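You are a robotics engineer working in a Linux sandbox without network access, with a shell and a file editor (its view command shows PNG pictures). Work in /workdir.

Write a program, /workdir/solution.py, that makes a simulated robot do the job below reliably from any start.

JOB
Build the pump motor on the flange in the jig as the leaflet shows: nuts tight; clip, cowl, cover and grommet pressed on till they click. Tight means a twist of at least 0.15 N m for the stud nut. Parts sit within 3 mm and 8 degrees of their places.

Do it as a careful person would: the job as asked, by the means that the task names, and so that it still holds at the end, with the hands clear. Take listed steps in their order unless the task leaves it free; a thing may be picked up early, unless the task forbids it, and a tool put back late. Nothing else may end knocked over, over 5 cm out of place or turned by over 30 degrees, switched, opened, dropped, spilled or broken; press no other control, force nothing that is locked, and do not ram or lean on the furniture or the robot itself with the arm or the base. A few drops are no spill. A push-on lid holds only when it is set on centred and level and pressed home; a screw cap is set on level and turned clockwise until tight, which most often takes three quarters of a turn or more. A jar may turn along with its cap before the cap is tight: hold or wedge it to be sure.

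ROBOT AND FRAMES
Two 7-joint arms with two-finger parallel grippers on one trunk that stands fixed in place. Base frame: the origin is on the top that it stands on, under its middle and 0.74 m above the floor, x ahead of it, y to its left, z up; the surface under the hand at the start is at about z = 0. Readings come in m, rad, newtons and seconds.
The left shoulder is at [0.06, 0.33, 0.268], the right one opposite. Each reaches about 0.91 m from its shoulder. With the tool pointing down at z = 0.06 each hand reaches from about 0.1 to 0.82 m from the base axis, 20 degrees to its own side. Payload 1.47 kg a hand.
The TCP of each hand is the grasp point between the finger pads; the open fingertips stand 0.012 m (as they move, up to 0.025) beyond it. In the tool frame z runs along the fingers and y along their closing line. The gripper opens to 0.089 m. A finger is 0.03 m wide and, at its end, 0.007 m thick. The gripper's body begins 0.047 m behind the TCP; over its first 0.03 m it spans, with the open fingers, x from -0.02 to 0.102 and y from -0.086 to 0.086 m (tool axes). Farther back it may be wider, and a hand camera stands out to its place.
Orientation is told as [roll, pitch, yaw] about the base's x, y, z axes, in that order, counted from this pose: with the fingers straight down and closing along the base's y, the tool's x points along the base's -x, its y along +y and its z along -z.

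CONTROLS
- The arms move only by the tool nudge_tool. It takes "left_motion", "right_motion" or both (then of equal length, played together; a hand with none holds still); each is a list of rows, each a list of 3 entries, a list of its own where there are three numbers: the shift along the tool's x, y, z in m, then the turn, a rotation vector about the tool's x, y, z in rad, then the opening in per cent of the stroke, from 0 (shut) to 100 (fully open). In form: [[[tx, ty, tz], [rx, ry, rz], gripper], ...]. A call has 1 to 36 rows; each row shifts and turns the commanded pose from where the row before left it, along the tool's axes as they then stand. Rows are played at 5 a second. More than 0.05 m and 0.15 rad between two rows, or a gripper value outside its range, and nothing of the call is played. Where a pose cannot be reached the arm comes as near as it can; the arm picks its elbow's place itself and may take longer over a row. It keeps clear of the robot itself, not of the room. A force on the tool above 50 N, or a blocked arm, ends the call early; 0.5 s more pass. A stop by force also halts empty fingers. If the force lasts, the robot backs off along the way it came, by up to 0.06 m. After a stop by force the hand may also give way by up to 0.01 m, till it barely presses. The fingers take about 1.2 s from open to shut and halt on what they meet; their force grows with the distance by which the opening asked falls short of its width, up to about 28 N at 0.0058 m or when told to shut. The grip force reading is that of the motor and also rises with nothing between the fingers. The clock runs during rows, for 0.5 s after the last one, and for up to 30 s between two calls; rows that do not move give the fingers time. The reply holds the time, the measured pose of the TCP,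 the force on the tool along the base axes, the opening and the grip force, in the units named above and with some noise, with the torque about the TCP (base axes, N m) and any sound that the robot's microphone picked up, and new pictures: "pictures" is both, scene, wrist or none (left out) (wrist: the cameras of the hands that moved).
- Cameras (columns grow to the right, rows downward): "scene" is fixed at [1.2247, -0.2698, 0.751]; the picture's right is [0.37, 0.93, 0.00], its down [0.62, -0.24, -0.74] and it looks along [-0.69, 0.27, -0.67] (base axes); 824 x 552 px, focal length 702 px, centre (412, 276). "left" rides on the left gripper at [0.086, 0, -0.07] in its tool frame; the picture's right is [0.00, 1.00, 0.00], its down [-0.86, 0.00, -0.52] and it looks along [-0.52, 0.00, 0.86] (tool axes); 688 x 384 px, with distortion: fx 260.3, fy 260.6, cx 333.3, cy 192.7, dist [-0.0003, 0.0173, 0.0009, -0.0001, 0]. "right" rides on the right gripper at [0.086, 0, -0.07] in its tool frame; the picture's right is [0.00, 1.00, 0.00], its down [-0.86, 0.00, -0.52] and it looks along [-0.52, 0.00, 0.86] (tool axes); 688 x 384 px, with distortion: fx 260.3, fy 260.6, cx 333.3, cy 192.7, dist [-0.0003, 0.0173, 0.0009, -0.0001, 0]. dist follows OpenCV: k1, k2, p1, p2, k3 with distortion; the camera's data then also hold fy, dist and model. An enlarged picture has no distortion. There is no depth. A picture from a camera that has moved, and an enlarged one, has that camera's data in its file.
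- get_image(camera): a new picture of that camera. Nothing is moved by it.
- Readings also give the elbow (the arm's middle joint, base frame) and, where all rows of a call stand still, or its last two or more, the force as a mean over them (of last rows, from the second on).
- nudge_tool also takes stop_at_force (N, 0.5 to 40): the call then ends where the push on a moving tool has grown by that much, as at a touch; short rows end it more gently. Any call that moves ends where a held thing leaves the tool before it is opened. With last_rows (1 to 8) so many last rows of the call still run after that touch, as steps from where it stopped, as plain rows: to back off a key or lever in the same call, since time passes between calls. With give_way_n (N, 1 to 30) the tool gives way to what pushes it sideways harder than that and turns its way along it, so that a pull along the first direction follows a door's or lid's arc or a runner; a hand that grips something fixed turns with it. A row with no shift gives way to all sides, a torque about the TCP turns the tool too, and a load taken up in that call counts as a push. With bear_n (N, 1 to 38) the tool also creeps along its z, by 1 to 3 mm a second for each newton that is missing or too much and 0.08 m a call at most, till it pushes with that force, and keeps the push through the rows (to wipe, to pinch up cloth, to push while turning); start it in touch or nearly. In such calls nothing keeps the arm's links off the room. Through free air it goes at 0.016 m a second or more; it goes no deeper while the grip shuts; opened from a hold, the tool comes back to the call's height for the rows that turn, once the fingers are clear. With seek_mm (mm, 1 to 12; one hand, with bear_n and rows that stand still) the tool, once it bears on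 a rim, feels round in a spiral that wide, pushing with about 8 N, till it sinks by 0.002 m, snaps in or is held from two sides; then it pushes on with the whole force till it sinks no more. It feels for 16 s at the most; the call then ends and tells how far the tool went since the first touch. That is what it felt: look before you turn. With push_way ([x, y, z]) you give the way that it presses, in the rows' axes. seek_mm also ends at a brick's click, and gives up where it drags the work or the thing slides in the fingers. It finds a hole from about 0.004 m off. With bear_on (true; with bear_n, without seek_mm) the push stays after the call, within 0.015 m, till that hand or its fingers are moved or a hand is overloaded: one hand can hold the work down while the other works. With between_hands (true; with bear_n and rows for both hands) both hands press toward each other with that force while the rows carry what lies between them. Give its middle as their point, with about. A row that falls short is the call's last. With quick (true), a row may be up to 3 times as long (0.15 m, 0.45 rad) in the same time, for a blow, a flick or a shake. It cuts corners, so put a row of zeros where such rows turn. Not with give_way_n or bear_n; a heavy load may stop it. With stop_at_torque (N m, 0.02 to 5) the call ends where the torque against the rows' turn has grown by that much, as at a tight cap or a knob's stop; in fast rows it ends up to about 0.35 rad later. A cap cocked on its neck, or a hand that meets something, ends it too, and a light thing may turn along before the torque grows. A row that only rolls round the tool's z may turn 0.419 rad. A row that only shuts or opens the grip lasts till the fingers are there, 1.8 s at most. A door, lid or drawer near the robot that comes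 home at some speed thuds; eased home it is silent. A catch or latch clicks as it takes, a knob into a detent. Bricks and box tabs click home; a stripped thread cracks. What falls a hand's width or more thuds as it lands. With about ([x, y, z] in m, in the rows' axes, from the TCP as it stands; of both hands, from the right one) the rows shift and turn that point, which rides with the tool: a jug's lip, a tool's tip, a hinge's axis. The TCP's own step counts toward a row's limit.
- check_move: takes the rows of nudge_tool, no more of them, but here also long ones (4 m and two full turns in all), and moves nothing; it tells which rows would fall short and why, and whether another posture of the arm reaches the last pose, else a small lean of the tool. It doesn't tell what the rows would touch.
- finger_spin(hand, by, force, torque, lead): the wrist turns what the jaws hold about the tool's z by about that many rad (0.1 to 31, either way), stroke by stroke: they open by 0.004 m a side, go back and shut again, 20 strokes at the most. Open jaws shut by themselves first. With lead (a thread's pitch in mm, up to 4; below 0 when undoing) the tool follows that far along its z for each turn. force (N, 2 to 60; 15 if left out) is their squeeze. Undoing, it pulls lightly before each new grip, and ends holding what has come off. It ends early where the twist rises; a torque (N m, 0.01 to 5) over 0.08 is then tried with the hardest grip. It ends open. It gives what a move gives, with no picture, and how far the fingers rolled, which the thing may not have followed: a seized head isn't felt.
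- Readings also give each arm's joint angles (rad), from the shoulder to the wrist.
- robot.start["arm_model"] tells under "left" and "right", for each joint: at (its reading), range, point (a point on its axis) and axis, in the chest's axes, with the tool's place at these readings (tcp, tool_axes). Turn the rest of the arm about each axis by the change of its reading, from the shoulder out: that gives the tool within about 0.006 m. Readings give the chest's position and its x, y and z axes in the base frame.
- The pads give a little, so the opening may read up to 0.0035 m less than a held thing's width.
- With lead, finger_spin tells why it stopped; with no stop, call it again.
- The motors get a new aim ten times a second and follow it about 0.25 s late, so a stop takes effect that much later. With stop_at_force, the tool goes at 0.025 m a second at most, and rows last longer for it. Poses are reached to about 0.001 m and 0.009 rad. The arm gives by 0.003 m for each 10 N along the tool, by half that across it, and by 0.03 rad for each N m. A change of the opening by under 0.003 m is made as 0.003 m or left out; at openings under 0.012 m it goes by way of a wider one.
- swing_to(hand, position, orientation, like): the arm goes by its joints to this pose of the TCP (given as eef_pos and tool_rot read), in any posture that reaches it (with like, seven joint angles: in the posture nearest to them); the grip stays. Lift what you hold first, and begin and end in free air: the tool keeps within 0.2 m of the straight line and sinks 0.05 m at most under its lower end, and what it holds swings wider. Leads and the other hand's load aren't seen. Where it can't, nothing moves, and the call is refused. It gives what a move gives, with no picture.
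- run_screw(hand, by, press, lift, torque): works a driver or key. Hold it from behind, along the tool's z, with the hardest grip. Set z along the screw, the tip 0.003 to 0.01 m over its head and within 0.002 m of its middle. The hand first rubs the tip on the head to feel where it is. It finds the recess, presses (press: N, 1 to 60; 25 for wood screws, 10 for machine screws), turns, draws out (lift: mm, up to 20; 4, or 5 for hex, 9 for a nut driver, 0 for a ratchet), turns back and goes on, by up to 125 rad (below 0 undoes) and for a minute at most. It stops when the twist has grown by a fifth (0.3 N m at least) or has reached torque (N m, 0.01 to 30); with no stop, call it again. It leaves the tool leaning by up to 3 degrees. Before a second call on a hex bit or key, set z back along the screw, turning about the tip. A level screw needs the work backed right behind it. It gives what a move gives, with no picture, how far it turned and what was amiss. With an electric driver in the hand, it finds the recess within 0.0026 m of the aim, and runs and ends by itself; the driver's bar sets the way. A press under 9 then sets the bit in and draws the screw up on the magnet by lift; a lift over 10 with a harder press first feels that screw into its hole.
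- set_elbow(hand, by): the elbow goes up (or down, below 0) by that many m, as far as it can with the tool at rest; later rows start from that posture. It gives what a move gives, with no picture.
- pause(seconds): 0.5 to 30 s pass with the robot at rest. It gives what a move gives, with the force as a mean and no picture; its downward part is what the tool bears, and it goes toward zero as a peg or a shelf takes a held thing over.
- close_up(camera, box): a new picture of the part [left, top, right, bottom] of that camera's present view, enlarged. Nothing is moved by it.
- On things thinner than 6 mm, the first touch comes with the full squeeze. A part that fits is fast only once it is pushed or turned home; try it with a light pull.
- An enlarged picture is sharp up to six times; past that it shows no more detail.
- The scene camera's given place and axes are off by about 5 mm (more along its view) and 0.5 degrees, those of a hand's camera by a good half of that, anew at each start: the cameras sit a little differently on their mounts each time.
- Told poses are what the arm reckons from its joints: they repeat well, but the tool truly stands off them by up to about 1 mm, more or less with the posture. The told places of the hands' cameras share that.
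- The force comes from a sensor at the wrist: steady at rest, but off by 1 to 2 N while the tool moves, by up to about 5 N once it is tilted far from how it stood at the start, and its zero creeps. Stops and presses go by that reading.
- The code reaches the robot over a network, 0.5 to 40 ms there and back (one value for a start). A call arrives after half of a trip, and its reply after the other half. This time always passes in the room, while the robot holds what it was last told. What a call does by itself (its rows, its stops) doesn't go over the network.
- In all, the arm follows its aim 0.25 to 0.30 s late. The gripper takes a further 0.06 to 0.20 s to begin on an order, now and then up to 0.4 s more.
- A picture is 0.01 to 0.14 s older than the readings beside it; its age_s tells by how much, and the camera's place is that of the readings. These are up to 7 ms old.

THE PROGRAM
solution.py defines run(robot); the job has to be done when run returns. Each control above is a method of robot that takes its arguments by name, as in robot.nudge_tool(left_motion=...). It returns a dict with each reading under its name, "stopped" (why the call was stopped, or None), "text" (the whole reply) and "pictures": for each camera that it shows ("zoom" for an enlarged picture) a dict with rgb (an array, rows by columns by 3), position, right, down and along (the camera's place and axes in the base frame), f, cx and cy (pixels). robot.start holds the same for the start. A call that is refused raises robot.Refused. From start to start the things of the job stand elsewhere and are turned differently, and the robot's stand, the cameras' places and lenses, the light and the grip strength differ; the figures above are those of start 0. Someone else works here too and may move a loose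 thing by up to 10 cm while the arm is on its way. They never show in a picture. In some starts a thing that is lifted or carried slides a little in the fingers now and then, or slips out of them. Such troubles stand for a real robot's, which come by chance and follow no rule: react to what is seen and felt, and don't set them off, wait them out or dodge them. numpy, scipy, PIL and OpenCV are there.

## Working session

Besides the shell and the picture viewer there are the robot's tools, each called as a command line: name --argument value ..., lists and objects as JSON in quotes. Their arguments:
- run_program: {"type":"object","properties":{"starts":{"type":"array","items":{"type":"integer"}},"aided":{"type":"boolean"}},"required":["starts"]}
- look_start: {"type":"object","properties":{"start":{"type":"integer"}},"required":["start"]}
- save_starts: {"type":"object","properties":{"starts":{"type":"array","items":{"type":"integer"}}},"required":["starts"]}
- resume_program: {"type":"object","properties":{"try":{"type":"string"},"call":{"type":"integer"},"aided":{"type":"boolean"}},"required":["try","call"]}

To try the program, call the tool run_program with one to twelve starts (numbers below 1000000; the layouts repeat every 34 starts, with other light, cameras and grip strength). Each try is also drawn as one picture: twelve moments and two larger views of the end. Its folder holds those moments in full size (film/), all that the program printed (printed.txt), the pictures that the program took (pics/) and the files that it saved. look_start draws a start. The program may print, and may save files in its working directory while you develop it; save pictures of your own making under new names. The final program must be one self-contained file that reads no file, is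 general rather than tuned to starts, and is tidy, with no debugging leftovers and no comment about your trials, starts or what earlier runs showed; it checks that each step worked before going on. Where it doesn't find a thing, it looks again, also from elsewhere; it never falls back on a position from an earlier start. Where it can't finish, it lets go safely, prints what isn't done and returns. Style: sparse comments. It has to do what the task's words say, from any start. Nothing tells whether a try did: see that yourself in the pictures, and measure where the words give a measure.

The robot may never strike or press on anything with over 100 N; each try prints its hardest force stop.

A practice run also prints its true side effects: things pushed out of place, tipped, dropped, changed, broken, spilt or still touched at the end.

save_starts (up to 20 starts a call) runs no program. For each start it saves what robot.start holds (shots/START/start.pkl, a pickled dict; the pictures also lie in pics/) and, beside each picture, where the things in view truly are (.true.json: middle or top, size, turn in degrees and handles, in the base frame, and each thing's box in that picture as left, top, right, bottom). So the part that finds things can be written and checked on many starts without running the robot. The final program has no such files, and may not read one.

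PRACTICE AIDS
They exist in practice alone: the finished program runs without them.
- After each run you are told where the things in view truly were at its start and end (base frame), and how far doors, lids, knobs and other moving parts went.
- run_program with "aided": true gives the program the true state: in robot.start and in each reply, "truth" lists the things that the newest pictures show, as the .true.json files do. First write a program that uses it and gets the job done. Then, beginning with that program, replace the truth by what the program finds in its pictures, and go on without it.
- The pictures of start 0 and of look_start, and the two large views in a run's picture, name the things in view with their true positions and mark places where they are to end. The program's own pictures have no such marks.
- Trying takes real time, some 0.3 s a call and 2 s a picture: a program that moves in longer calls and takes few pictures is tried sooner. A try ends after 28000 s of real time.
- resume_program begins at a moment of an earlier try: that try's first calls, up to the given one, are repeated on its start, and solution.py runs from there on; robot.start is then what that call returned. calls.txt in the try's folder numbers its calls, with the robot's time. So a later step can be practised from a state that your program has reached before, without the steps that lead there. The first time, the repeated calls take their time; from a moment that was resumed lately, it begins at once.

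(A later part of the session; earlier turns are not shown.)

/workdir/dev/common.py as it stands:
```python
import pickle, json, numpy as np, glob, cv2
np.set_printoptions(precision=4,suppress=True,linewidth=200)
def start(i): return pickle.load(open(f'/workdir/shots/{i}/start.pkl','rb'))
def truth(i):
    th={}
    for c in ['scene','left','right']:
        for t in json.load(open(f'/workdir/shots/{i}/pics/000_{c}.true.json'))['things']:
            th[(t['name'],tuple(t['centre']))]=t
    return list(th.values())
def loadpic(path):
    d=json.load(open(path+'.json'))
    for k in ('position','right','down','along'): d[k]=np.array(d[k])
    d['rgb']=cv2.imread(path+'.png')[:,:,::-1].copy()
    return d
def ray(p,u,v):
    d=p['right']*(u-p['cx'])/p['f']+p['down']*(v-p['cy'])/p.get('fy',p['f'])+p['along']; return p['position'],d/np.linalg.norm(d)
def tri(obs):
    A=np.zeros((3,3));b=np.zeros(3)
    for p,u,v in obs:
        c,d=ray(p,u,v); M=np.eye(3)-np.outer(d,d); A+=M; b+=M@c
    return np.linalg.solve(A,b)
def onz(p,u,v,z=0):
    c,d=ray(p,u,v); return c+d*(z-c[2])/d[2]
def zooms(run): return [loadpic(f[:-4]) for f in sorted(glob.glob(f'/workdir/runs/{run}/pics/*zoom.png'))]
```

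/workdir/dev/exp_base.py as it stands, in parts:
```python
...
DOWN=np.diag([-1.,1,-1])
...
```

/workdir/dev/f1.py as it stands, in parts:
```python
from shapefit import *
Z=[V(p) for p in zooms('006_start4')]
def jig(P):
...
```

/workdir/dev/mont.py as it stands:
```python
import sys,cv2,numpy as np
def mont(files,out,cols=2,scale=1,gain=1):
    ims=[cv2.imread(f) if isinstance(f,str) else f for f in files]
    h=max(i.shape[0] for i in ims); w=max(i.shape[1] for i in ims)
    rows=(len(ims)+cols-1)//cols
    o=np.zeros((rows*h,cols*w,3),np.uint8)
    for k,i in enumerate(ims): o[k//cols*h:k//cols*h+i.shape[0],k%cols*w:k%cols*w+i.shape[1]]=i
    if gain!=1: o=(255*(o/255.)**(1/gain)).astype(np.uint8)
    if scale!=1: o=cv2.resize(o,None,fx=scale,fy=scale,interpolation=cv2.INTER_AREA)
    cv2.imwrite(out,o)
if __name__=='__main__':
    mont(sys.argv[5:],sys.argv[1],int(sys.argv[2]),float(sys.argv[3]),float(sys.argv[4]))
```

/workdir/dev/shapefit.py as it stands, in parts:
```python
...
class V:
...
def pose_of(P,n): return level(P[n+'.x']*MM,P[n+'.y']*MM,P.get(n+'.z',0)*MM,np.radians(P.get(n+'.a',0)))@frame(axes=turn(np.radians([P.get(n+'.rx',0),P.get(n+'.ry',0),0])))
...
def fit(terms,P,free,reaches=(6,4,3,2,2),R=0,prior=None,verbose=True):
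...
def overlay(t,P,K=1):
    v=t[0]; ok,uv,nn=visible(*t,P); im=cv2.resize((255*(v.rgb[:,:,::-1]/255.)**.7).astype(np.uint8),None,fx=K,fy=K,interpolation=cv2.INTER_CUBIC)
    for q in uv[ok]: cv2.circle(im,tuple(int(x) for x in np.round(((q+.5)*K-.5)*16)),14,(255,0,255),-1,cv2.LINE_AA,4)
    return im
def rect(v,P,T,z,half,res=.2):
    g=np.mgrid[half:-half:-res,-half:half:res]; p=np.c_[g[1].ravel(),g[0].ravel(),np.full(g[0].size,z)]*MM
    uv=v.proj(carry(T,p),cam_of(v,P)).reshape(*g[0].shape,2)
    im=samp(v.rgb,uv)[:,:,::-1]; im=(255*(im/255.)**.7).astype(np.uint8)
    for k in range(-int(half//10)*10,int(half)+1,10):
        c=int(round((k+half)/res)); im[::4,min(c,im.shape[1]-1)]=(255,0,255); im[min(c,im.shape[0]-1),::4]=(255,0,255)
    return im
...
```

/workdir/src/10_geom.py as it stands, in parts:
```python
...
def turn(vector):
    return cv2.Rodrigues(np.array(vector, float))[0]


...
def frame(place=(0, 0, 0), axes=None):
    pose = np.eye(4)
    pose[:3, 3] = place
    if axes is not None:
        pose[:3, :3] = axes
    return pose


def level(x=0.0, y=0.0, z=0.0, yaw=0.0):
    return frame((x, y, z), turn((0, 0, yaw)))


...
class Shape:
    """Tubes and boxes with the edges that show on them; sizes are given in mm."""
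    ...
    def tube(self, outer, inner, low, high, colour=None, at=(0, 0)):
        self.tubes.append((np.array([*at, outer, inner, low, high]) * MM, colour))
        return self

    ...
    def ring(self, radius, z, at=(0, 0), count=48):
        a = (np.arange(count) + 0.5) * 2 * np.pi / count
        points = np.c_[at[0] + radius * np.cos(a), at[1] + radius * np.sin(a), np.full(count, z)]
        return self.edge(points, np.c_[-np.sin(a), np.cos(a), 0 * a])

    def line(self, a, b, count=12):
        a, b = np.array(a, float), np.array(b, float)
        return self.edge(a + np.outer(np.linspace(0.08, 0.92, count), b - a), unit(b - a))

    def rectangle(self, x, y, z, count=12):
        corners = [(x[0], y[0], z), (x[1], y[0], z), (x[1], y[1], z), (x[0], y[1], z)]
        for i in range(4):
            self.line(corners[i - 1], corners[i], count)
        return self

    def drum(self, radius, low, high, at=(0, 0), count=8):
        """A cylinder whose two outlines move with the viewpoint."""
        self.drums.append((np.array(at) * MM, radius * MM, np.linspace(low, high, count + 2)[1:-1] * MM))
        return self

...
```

```bash
cd /workdir/dev; cat > d7.py <<'EOF'
from shapefit import *
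Z6=[V(p) for p in zooms('006_start4')]; Z7=[V(p) for p in zooms('007_start4')]
D={}
for run,Z in (('006_start4',Z6),('007_start4',Z7)):
    names=[l[4:].strip() for l in open(f'/workdir/runs/{run}/printed.txt') if l.startswith('PIC')]
    for n,v in zip(names,Z):
        if run[2]=='6': n={'cowl':'motor cowl 0','cover':'box cover 0','clip':'fan clip 0','shield':'rear shield 0','bearing':'motor bearing 0','stator':'motor stator 0','rotor':'motor rotor 0','fan':'motor fan 0','cap':'motor capacitor 0','jig':'jig 0'}[n.split()[0]]
        if n.startswith('grip'): n='grip'
        D.setdefault(n,[]).append(v)
def bgr(v): return v.rgb[:,:,::-1]
EOF
python3 - <<'EOF'
from d7 import *
print({k:len(v) for k,v in D.items()})
c=lambda v:bgr(v)[:,130:560]
mont([c(v) for v in D['seat 0'][:3]+D['stud 0'][1:4]+[D['grommet 0'][i] for i in (2,3,6)]+[D['stud nut 2'][0],D['stud nut 1'][1],D['dust seal 0'][3]]],'../pics/a.png',3,gain=1.4)
mont([bgr(v) for v in D['grip']],'../pics/b.png',2,gain=1.4)
EOF
```

```text
{'jig 0': 9, 'motor cowl 0': 3, 'box cover 0': 4, 'fan clip 0': 6, 'rear shield 0': 7, 'motor bearing 0': 3, 'motor stator 0': 7, 'motor rotor 0': 6, 'motor fan 0': 6, 'motor capacitor 0': 6, 'bearing spacer 0': 3, 'connector block 0': 3, 'stud nut 0': 2, 'stud nut 1': 2, 'stud nut 2': 3, 'motor bearing 1': 3, 'stand 0': 3, 'seat 0': 4, 'stud 0': 4, 'dust seal 0': 4, 'grommet 0': 6, 'grip': 4, 'wide 0': 2}Traceback (most recent call last):
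  File "<stdin>", line 4, in <module>
IndexError: list index out of range
```

View /workdir/pics/a.png

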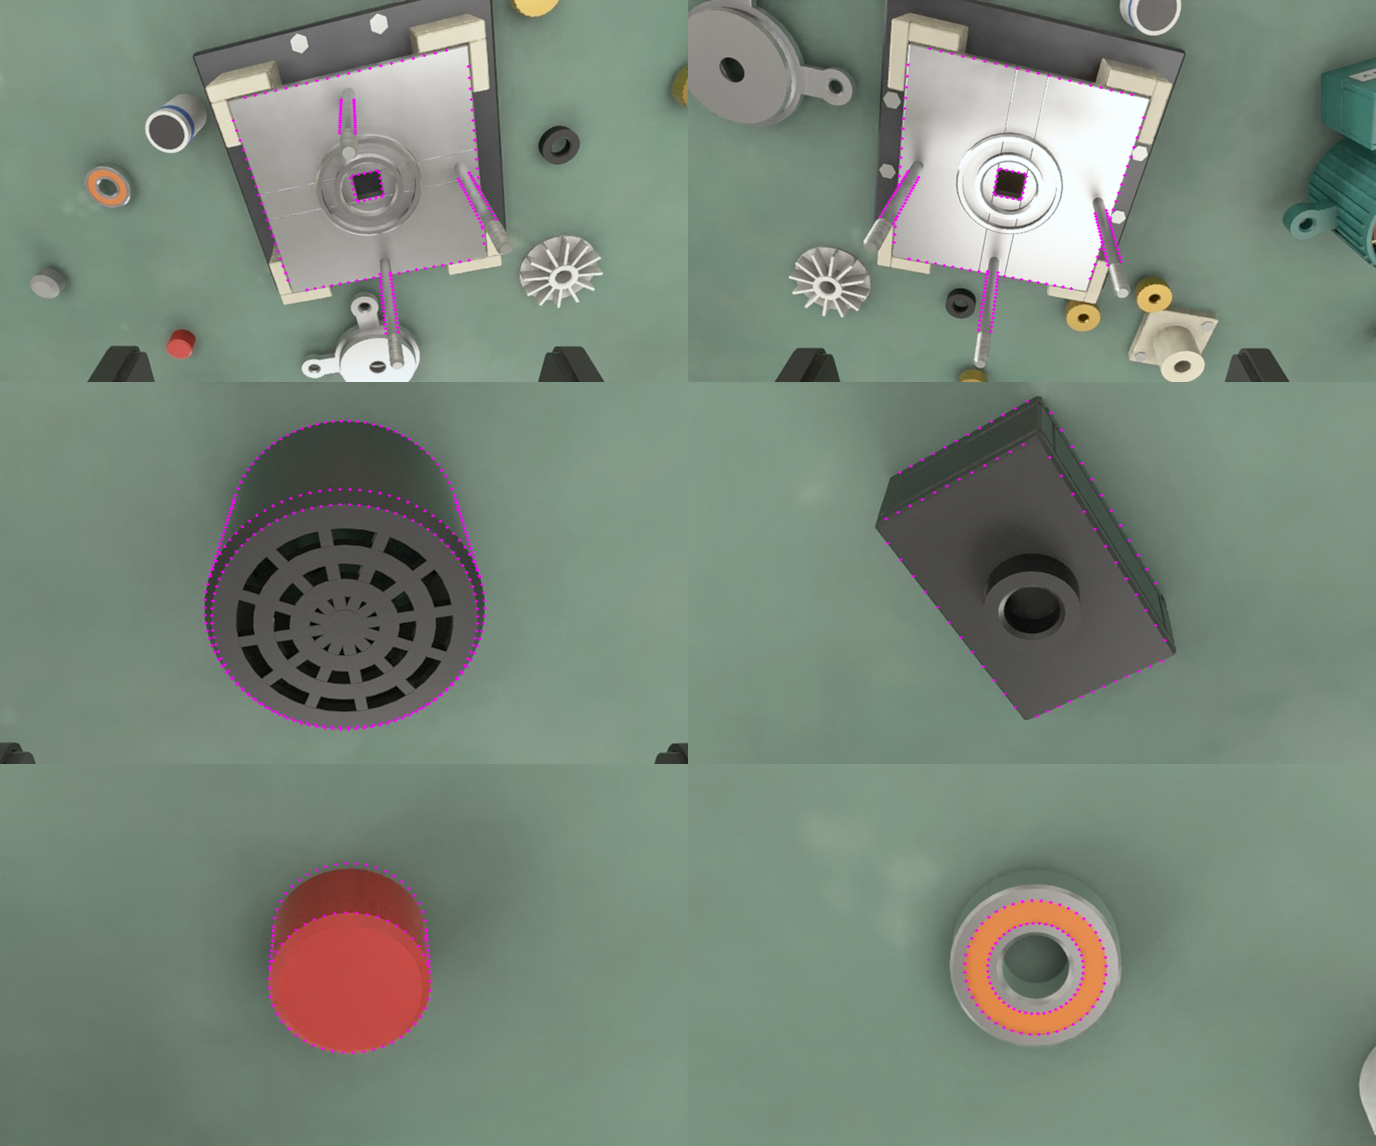

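View /workdir/pics/b.png

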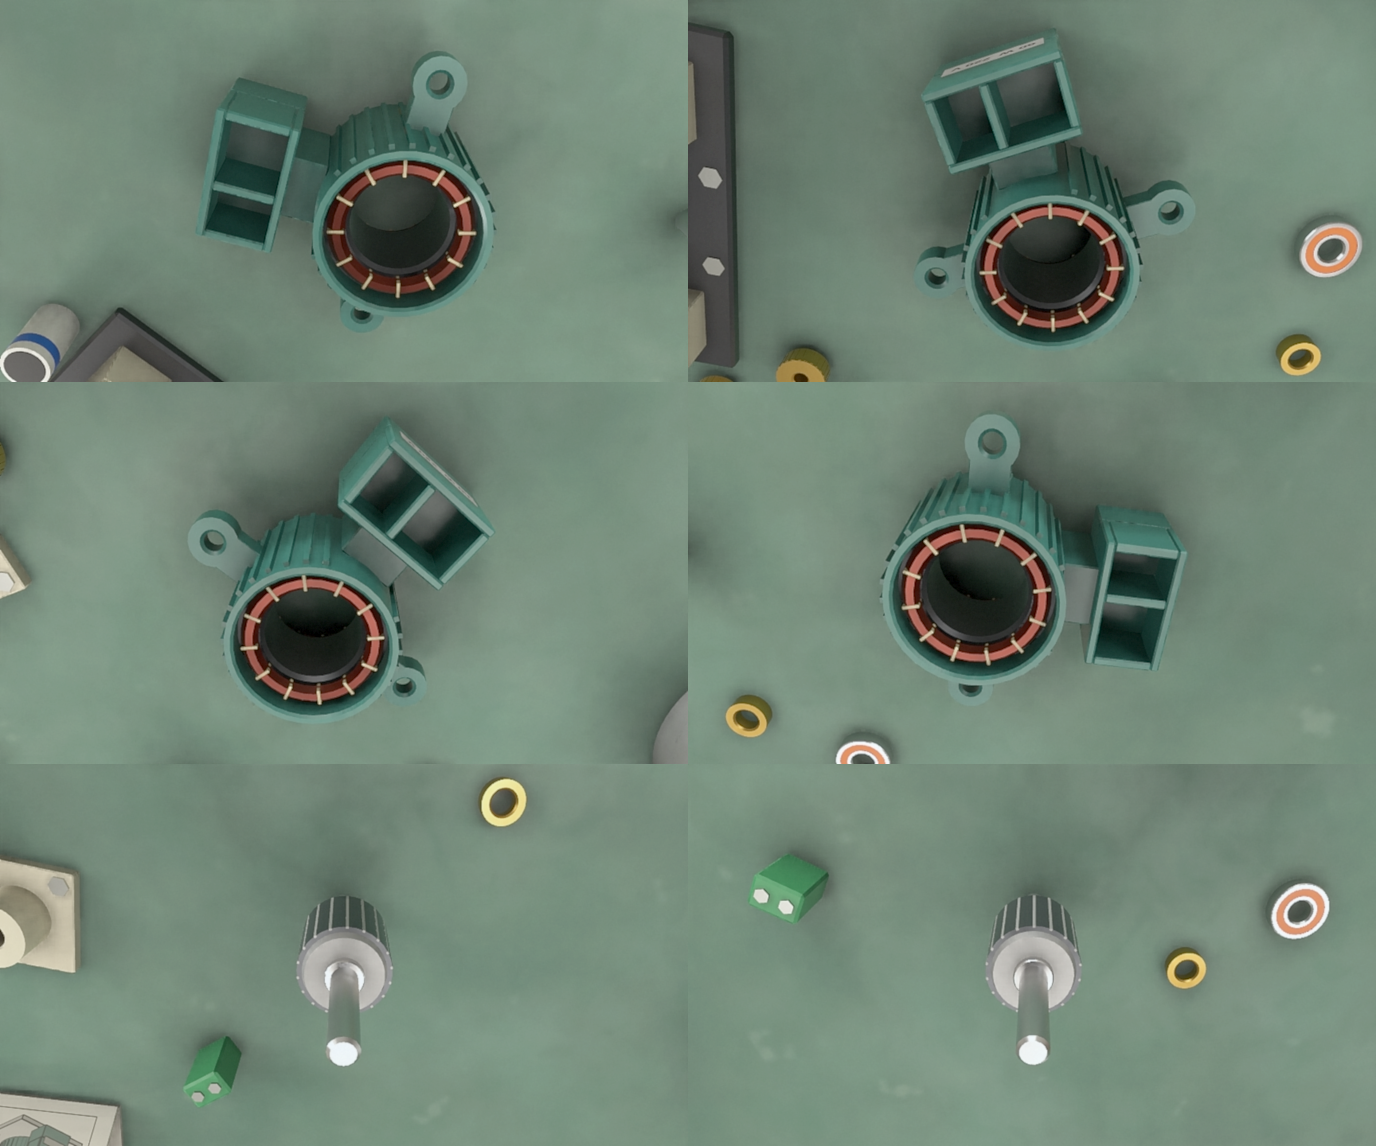

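```bash
cd /workdir/dev; python3 - <<'EOF'
from d7 import *
c=lambda v:bgr(v)[:,130:560]
mont([c(v) for v in D['seat 0'][:3]+D['stud 0'][1:4]+[D['grommet 0'][i] for i in (1,3,5)]+[D['stud nut 2'][0],D['stud nut 1'][1],D['dust seal 0'][3]]],'../pics/a2.png',3,gain=1.4)
mont([bgr(v) for v in D['grip']],'../pics/b2.png',2,gain=1.4)
EOF
```

```text
(no output)
```

View /workdir/pics/a2.png

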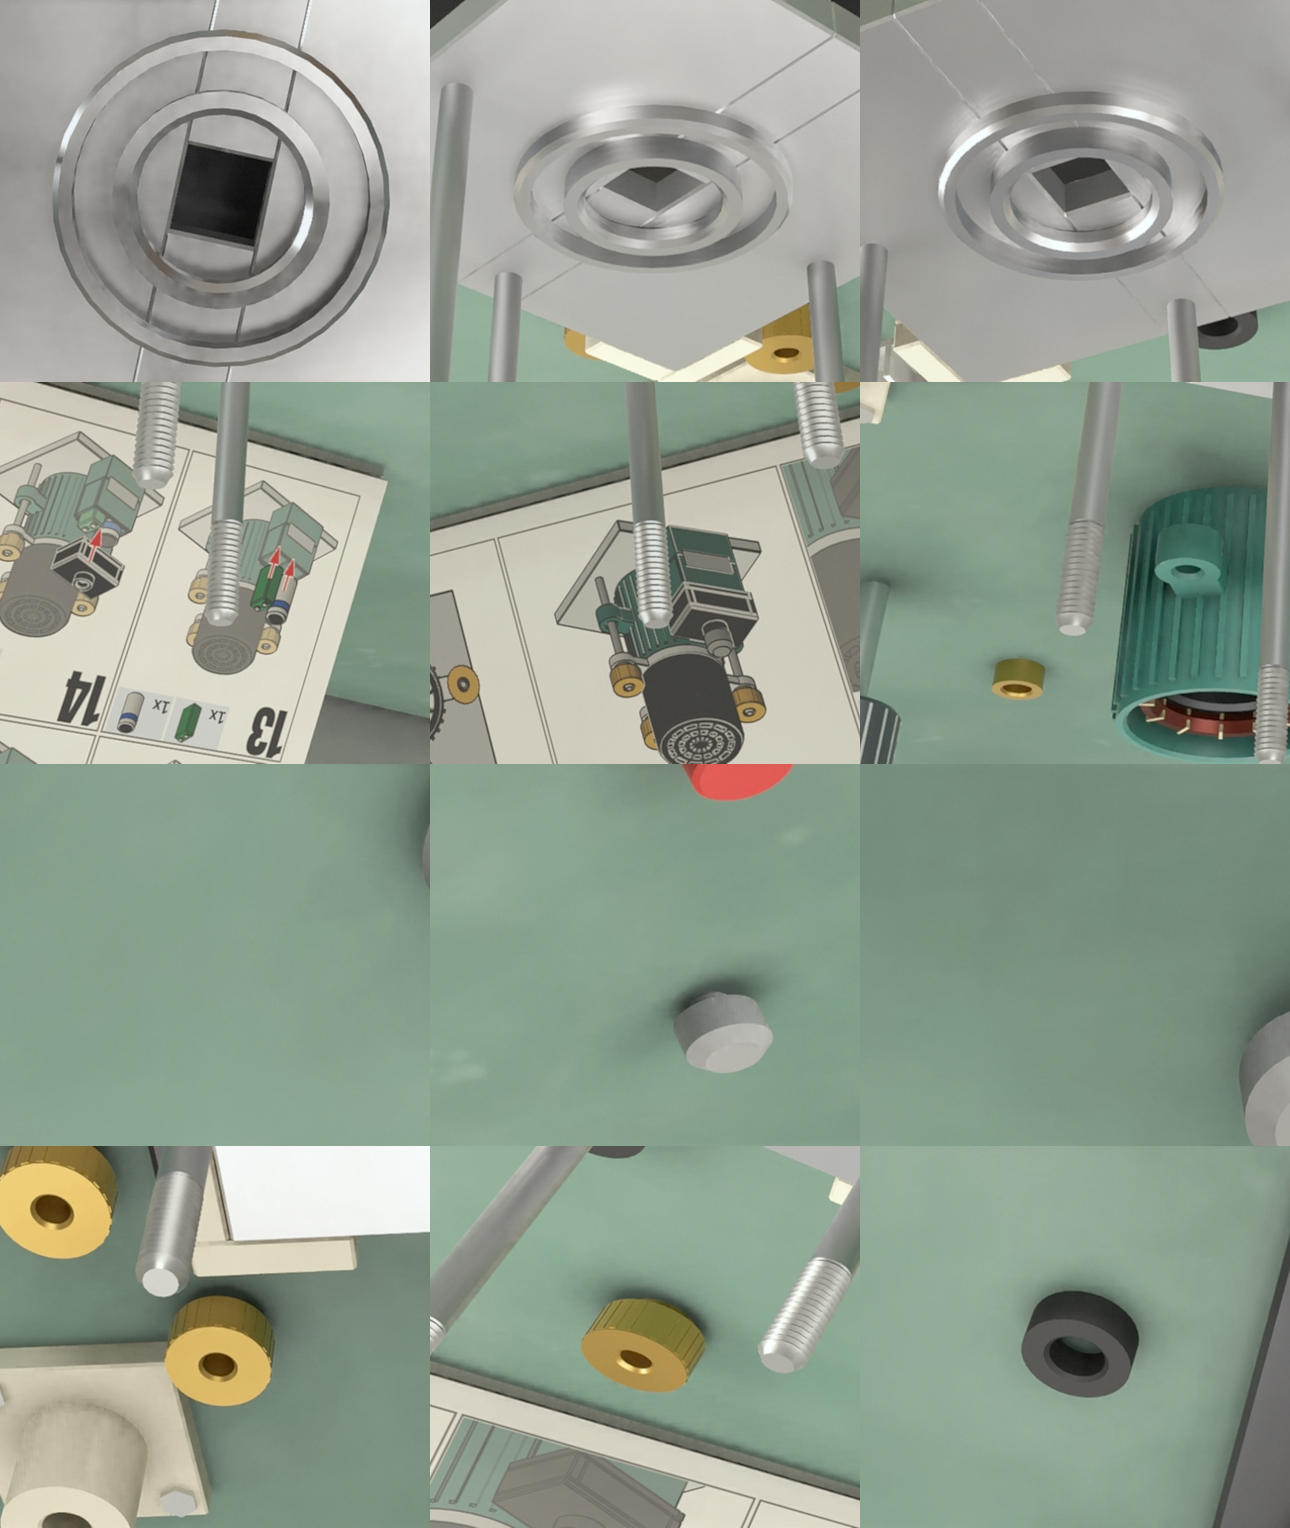

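View /workdir/pics/b2.png

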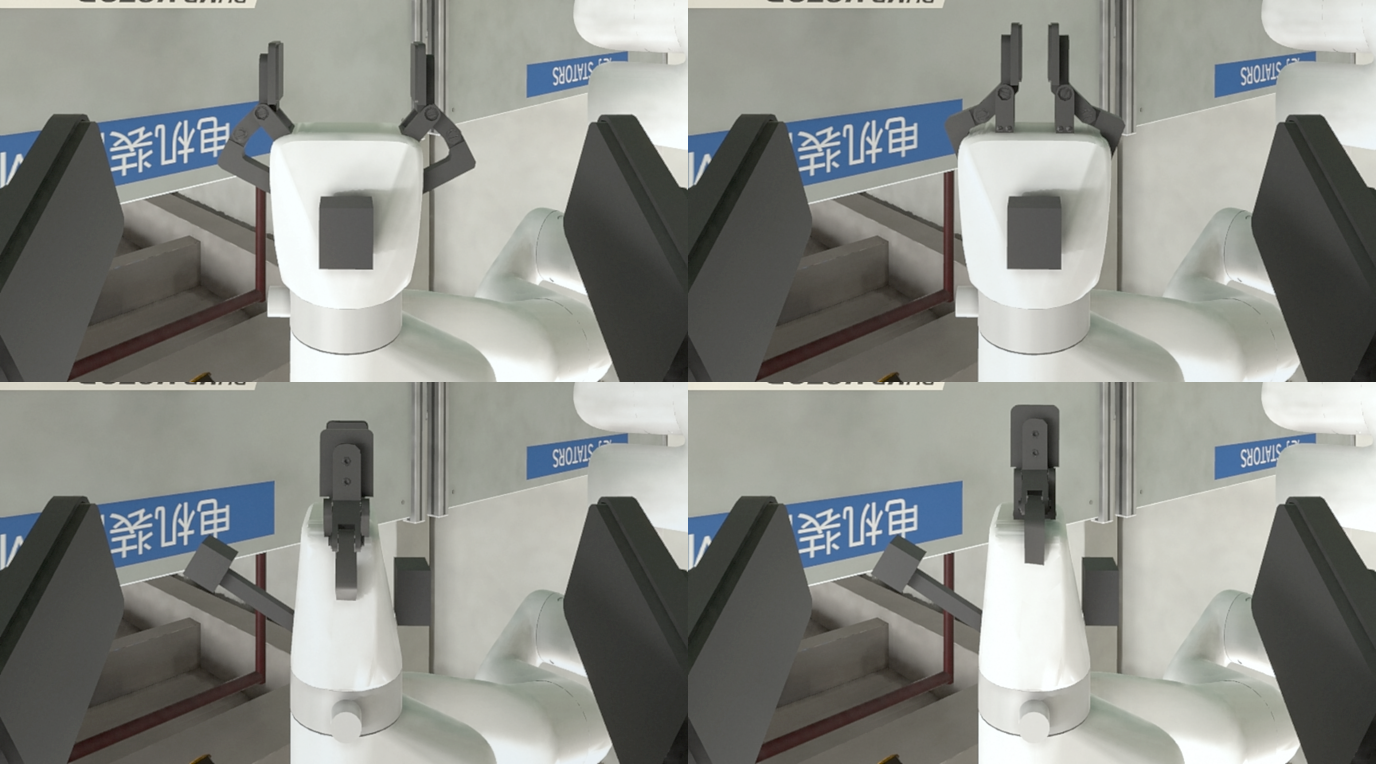

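```bash
cd /workdir/dev; cat > f2.py <<'EOF'
from d7 import *
exec(open('f1.py').read().split("Z=[V(p) for p in zooms('006_start4')]")[1].split('P={}')[0])
P=json.load(open('p1.json'))
def put(n,**k): P.update({n+'.'+a:b for a,b in k.items()})
put('brg2',x=131,y=92); put('cap',x=292,y=-137,r=10,r1=8.5,h=38)
def brg(P): return Shape().ring(P['brg.r1'],P['brg.h']).ring(P['brg.r2'],P['brg.h'])
def cap(P): return Shape().tube(10,0,0,37).ring(P['cap.r1'],P['cap.h']).drum(P['cap.r'],2,36)
P['brg.h']=8
terms=[(v,'jig',jig) for v in D['jig 0']]+[(v,'cowl',cowl) for v in D['motor cowl 0']]+[(v,'cover',cover) for v in D['box cover 0']]+[(v,'brg',brg) for v in D['motor bearing 0']]+[(v,'brg2',brg) for v in D['motor bearing 1']]+[(v,'cap',cap) for v in D['motor capacitor 0']]
cam=[f'c0_{i}' for i in range(6)]
P=fit(terms,P,cam+[k for k in P if '.' in k and k.split('.')[1] in 'xya' and 'clip' not in k],R=30,reaches=(6,6,4))
P=fit(terms,P,[k for k in P if k!='cowl.r' and 'clip' not in k],reaches=(6,6,4,3,3,2,2))
json.dump(P,open('p2.json','w'))
for t in terms:
    Q=fit([t],P,[t[1]+'.x',t[1]+'.y'],reaches=(4,3,2),verbose=False); print(t[1],round(Q[t[1]+'.x']-P[t[1]+'.x'],2),round(Q[t[1]+'.y']-P[t[1]+'.y'],2),end=' | ')
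ims=[]
for k,v in enumerate(D['grip']):
    R=turn((0,0,-1.57 if k<2 else -3.14))@DOWN
    T=frame((.4002,-.0002,.3),R)
    A=np.array([[0,0,1],[1,0,0],[0,1,0.]]) if k<2 else np.array([[1,0,0],[0,0,-1],[0,1,0.]])
    ims.append(rect(v,P,T@frame((0,0,-.07),A),0,110,.3))
mont(ims,'../pics/b2.png')
EOF
python3 f2.py
```

```text
rms 0.4113391995563585 inl 0.7959075205952697
c0_0=0.75  c0_1=-1.18  c0_2=-1.88  c0_3=-0.07  c0_4=-0.94  c0_5=-0.04  jig.x=388.77  jig.y=-105.95  jig.a=-44.92  cowl.x=417.55  cowl.y=-378.53  cover.x=613.64  cover.y=-365.39  cover.a=-55.79  brg.x=270.39  brg.y=-199.49  brg2.x=130.88  brg2.y=92.59  cap.x=292.01  cap.y=-136.79
rms 0.2809516596281144 inl 0.8388140161725067
jig.x=388.75  jig.y=-105.96  jig.a=-44.93  jig.w=54.94  jig.h=41.65  jig.sq=7.08  jig.s=46.08  jig.sr=2.80  cowl.x=417.55  cowl.y=-378.52  cowl.h1=42.94  cowl.r2=27.99  cover.x=613.63  cover.y=-365.41  cover.a=-55.78  cover.l=25.50  cover.w=16.18  cover.h=18.87  cover.l0=25.36  cover.w0=16.67  brg.x=270.38  brg.y=-199.50  brg.r1=10.71  brg.r2=7.26  c0_0=0.76  c0_1=-1.09  c0_2=-1.71  c0_3=0.06  c0_4=-0.94  c0_5=-0.03  brg2.x=130.97  brg2.y=92.51  cap.x=292.06  cap.y=-136.77  cap.r=10.25  cap.r1=8.59  cap.h=37.22  brg.h=7.90
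jig 0.34 0.44 | jig -0.31 -0.06 | jig 0.12 -0.24 | jig 0.12 -0.02 | jig -0.2 0.14 | jig -0.12 0.18 | jig 0.04 0.27 | jig -0.04 -0.09 | jig 0.01 -0.05 | cowl -0.03 0.01 | cowl 0.11 0.01 | cowl -0.04 -0.02 | cover -0.04 -0.0 | cover 0.23 0.07 | cover 0.21 0.14 | cover 0.02 -0.0 | brg -0.02 0.1 | brg 0.01 -0.02 | brg -0.01 -0.01 | brg2 -0.63 0.59 | brg2 -0.01 0.02 | brg2 -0.01 0.0 | cap -0.2 -0.26 | cap 0.12 0.21 | cap -0.03 0.03 | cap 0.11 -0.2 | cap 0.01 -0.09 | cap -0.49 0.5 | 
```

View /workdir/pics/b2.png

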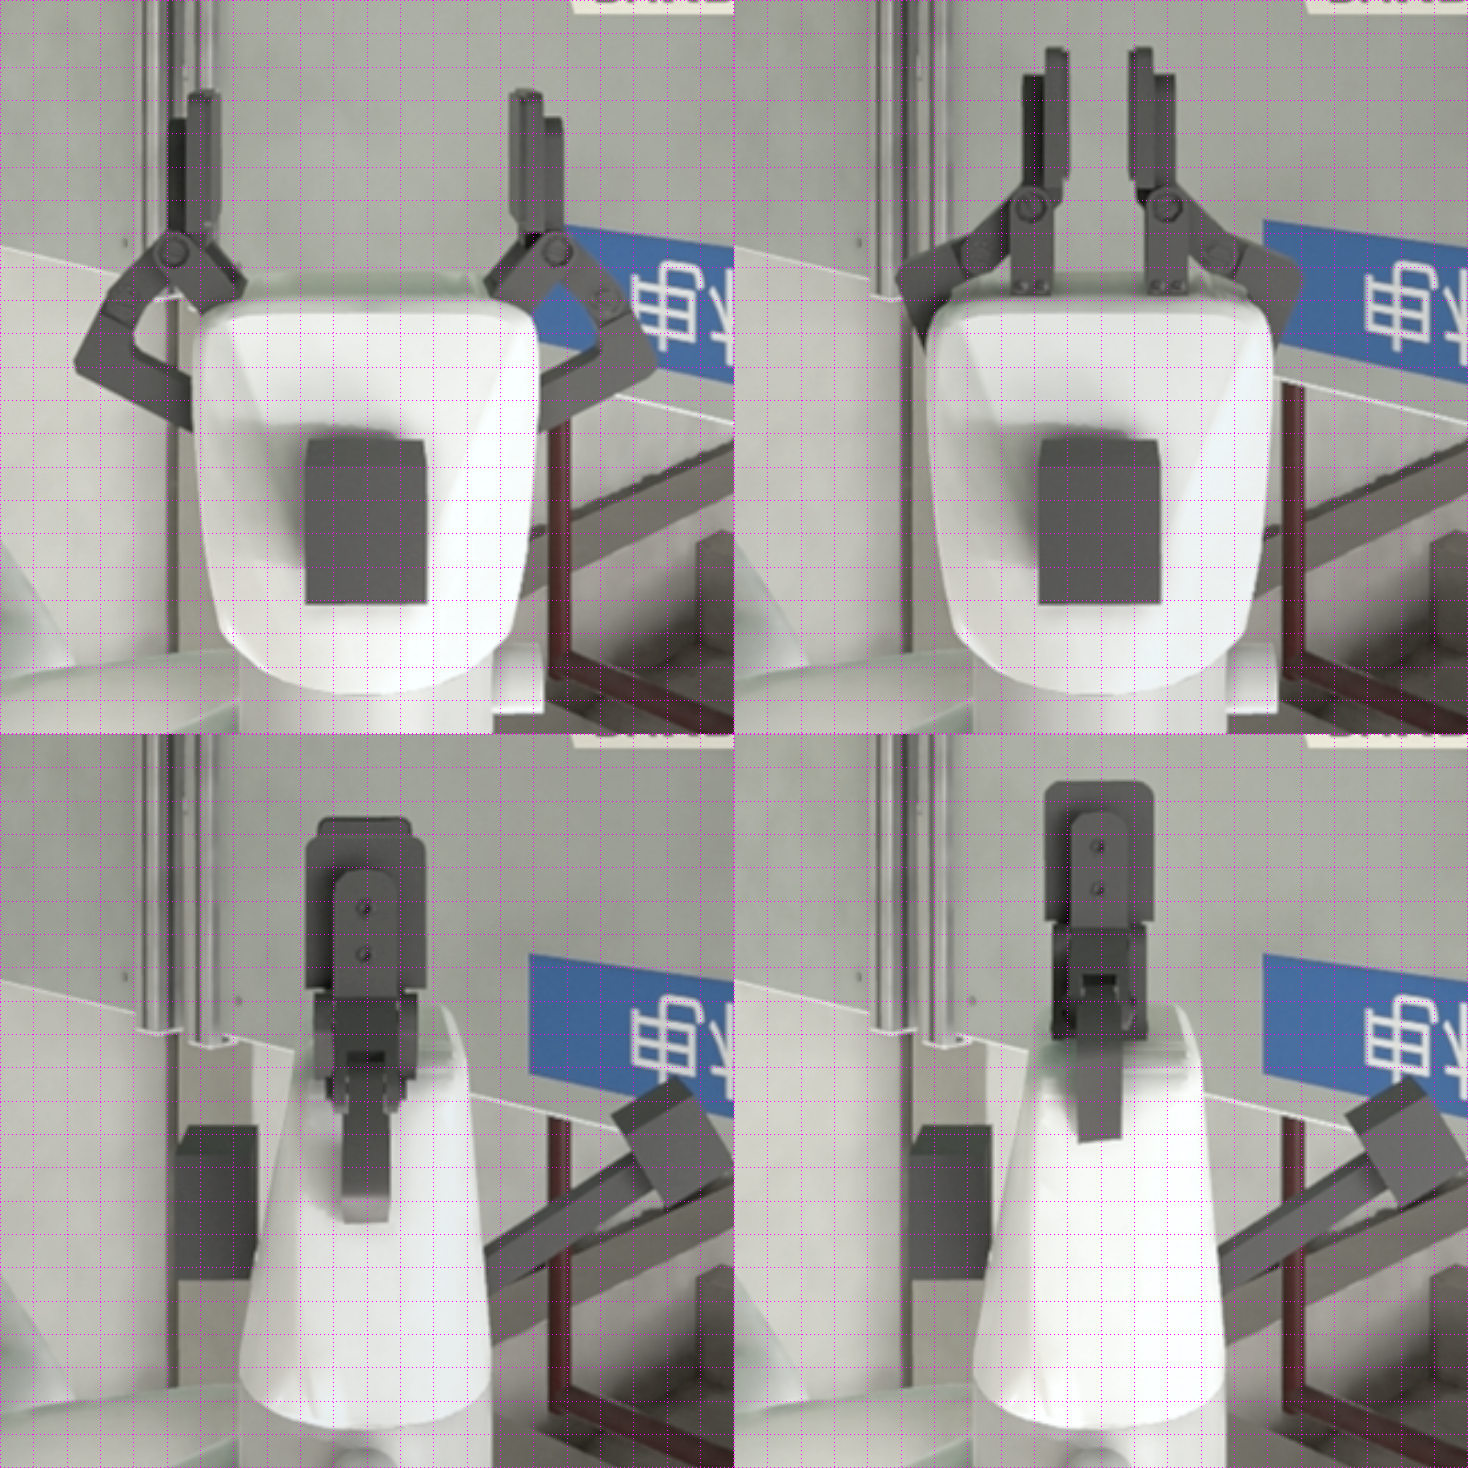

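```bash
cd /workdir/dev; python3 - <<'EOF'
from d7 import *
P=json.load(open('p2.json'))
T=pose_of(P,'jig')
print('grommet',tri([(dict(position=v.told[:3,3],right=v.told[:3,0],down=v.told[:3,1],along=v.told[:3,2],f=v.f,cx=v.c[0],cy=v.c[1]),*q) for v,q in ((Z6[0],(46,285)),(Z6[4],(649,284)))]))
st=level(.219,-.003,0,np.radians(-16))@level(0,.0185)
sh=level(.466,-.231,0,np.radians(135))@level(0,-.0125)
ims=[rect(D['jig 0'][5],P,T,42,80,.27),rect(D['jig 0'][2],P,T,6,80,.27),rect(D['motor stator 0'][1],P,st,60,80,.27),rect(D['rear shield 0'][1],P,sh,8,80,.27)]
mont(ims,'../pics/b2.png')
c=lambda v:bgr(v)[:,130:560]
mont([c(v) for v in [D['motor stator 0'][4],D['motor stator 0'][5],D['motor rotor 0'][3],D['rear shield 0'][4],D['rear shield 0'][5],D['motor fan 0'][3],D['connector block 0'][2],D['stand 0'][1],D['jig 0'][6]]],'../pics/a2.png',3,gain=1.4)
EOF
```

```text
grommet [ 0.2626 -0.282   0.0152]
```

View /workdir/pics/b2.png

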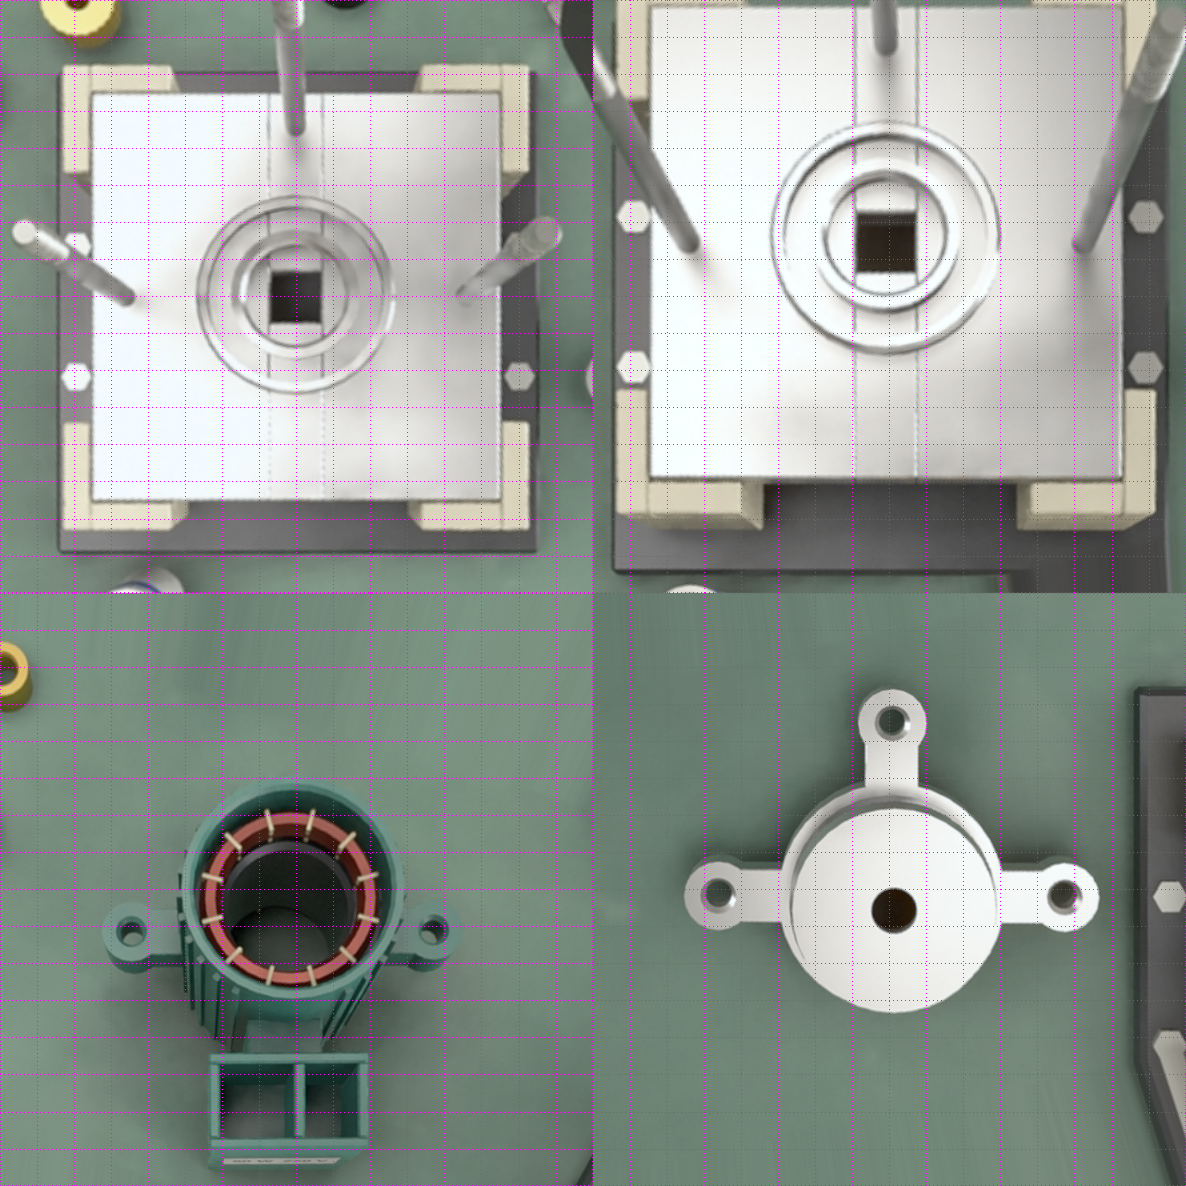

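View /workdir/pics/a2.png

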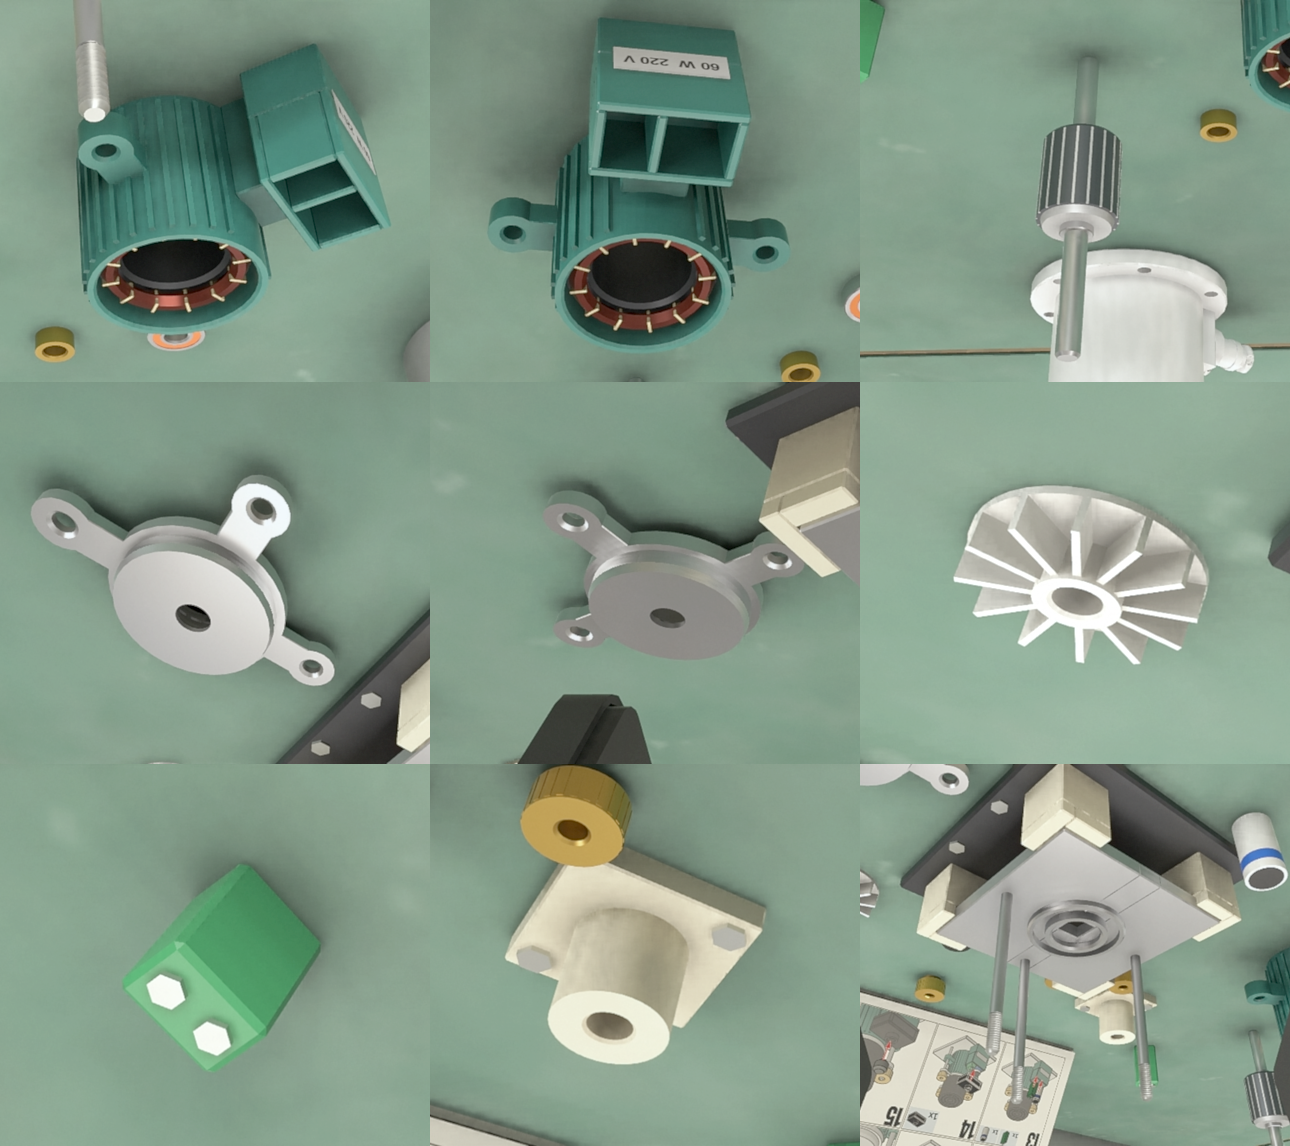

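```bash
cd /workdir/dev; cat > f3.py <<'EOF'
from d7 import *
P0=json.load(open('p2.json')); P0={k:v for k,v in P0.items() if k.startswith('c0')}
ims=[]
def go(name,views,fn,pose,fixed=(),R=12,show=(0,),K=1,reaches=(8,6,5,4,3,3,2,2),**shape):
    P=dict(P0); P.update({name+'.'+k:v for k,v in {**pose,**shape}.items()})
    class G:
        def __init__(s,P): s.P=P
        def __getattr__(s,k): return s.P[name+'.'+k]
    f=lambda P:fn(G(P)); terms=[(v,name,f) for v in views]
    P=fit(terms,P,[name+'.'+k for k in pose],R=R,reaches=(6,4,4),verbose=False)
    P=fit(terms,P,[name+'.'+k for k in {**pose,**shape} if k not in fixed],reaches=reaches)
    for i in show: ims.append(overlay(terms[i],P)[:,130:560])
    return P
if __name__=='__main__':
    S=((46,0),(-46,0),(0,46))
    def jig(g):
        s=Shape().box((-55,55),(-55,55),(34,g.h)).rectangle((-55,55),(-55,55),g.h,20).box((-g.p,g.p),(-g.p,g.p),(0,g.ph)).rectangle((-g.p,g.p),(-g.p,g.p),0,20)
        for a in (-1,1):
            for b in (-1,1):
                s.box((a*33,a*g.l),(b*33,b*g.l),(6,g.lh)); s.line((a*g.l,b*35,g.lh),(a*g.l,b*62,g.lh),6).line((a*35,b*g.l,g.lh),(a*62,b*g.l,g.lh),6)
        for at in S: s.tube(2.8,0,40,g.sh-1.5,at=at).drum(g.sr,50,100,at,16).ring(g.tr,g.sh,at,16)
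        return s
    go('jig',D['jig 0']+D['stud 0'],jig,dict(x=388.75,y=-105.96,a=-44.93),h=41.7,p=75,ph=6,l=62.5,lh=41.5,sr=2.8,tr=1.8,sh=124,show=(6,11))
    def seat(g):
        s=Shape().tube(g.r1,g.r2+1,42,g.h1-1.2).tube(g.r3,g.r4,42,g.h2-1.2).box((-55,55),(-55,55),(34,41.6))
        return s.ring(g.r1,41.7).ring(g.r1b,g.h1).ring(g.r2,g.h1).ring(g.r3,g.h2).ring(g.r4,g.h2).ring(g.r5,41.7).rectangle((-7.1,7.1),(-7.1,7.1),41.7,8)
    go('seat',D['seat 0'],seat,dict(x=388.75,y=-105.96,a=-44.93),r1=26,r1b=25,r2=23,h1=45.5,r3=16.3,r4=14.3,r5=13.3,h2=46,show=(0,1),R=4,reaches=(4,4,3,3,2,2))
    def stator(g):
        s=Shape().tube(g.ro,g.ri,0,60).ring(g.ro,60,count=80).ring(g.ri,60,count=80).ring(g.ro,0,count=80).box((-g.bx,g.bx),(g.y0,g.y1),(0,g.bh)).rectangle((-g.bx,g.bx),(g.y0,g.y1),g.bh).rectangle((-g.bx,g.bx),(g.y0,g.y1),0)
        s.rectangle((g.a0,g.a1),(g.b0,g.b1),g.bh,8).rectangle((g.a2,g.a3),(g.b0,g.b1),g.bh,8).ring(g.w0,g.wh).ring(g.w1,g.wh).box((-11,11),(-45,-28),(0,38))
        for a in (-1,1): s.tube(g.er,3.5,g.e0,g.eh,at=(a*46,0)).box((a*28,a*40),(-7,7),(g.e0,g.eh)).ring(g.er,g.eh,(a*46,0),24).ring(g.er,g.e0,(a*46,0),24).ring(g.ei,g.eh,(a*46,0),24)
        return s
    go('st',D['motor stator 0'],stator,dict(x=224,y=15,a=-16),ro=29,ri=26.3,bx=22,y0=-67.5,y1=-42,bh=56,a0=-20,a1=1.5,a2=4,a3=20,b0=-65,b1=-44,w0=21,w1=23.5,wh=56,er=9,ei=4.3,e0=22,eh=32,show=(1,4,5))
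    def shield(g):
        s=Shape().tube(g.r1,0,0,g.h1).tube(g.r2,0,0,18).ring(g.r1,g.h1,count=80).ring(g.r3,20,count=80).ring(g.ri,20).ring(g.r2,g.h2,count=80)
        for at in S: s.tube(9,3.5,g.h0,g.h1,at=at).ring(g.er,g.h1,at,24).ring(g.ei,g.h1,at,24).ring(g.er,g.h0,at,24)
        s.box((-40,40),(-7,7),(g.h0,g.h1)).box((-7,7),(0,40),(g.h0,g.h1))
        return s
    go('sh',D['rear shield 0'],shield,dict(x=475,y=-222,a=135),r1=30,h1=9,h0=3,r2=27,h2=18,r3=26,ri=5.8,er=9,ei=4.3,show=(1,4,5))
    def rotor(g):
        s=Shape().tube(g.rs,0,0,131).tube(g.r,0,g.z0,g.z1).tube(g.r2,0,g.z0,g.z2).drum(g.rs,3,30).drum(g.rs,88,128,count=20).drum(g.r,42,72).ring(g.r,g.z0).ring(g.r,g.z1).ring(g.r2,g.z2).ring(g.r3,g.z3).ring(g.rt,132,count=24)
        return s
    go('ro',D['motor rotor 0'],rotor,dict(x=241,y=141),rs=4.8,r=16.5,z0=37,z1=73,r2=15,z2=78,r3=6.5,z3=80,rt=3.7,show=(1,3))
    mont(ims,'../pics/a2.png',3)
EOF
python3 f3.py
```

```text
rms 0.3193569028935312 inl 0.8253145817912657
jig.x=388.77  jig.y=-105.90  jig.a=-44.96  jig.h=41.63  jig.p=74.85  jig.ph=6.00±2.2  jig.l=63.17  jig.lh=40.59  jig.sr=2.81  jig.tr=1.97  jig.sh=123.17
rms 0.3509917277317212 inl 0.6616216216216216
seat.x=388.64  seat.y=-105.78  seat.a=-48.11±0.3  seat.r1=26.50  seat.r1b=25.59  seat.r2=23.41  seat.h1=46.20  seat.r3=16.87  seat.r4=13.27  seat.r5=13.52  seat.h2=45.67
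rms 0.2966540157472485 inl 0.8123167155425219
st.x=223.45  st.y=15.80  st.a=-15.60  st.ro=30.07  st.ri=26.14  st.bx=21.63  st.y0=-66.44  st.y1=-42.38  st.bh=50.51  st.a0=-20.91  st.a1=3.20  st.a2=3.20  st.a3=21.12  st.b0=-66.33  st.b1=-42.37  st.w0=20.84  st.w1=23.70  st.wh=53.78  st.er=9.00  st.ei=4.67  st.e0=24.11  st.eh=33.82
rms 0.3845673953576317 inl 0.7424798239178283
sh.x=474.88  sh.y=-221.76  sh.a=134.70  sh.r1=30.08  sh.h1=11.45  sh.h0=6.25  sh.r2=27.24  sh.h2=17.89  sh.r3=26.03  sh.ri=5.69  sh.er=9.06  sh.ei=3.20
rms 0.33086028999724126 inl 0.8253968253968254
ro.x=241.07  ro.y=140.64  ro.rs=4.77  ro.r=15.60  ro.z0=42.31  ro.z1=73.68  ro.r2=15.10  ro.z2=78.23  ro.r3=7.10  ro.z3=81.25  ro.rt=3.79
```

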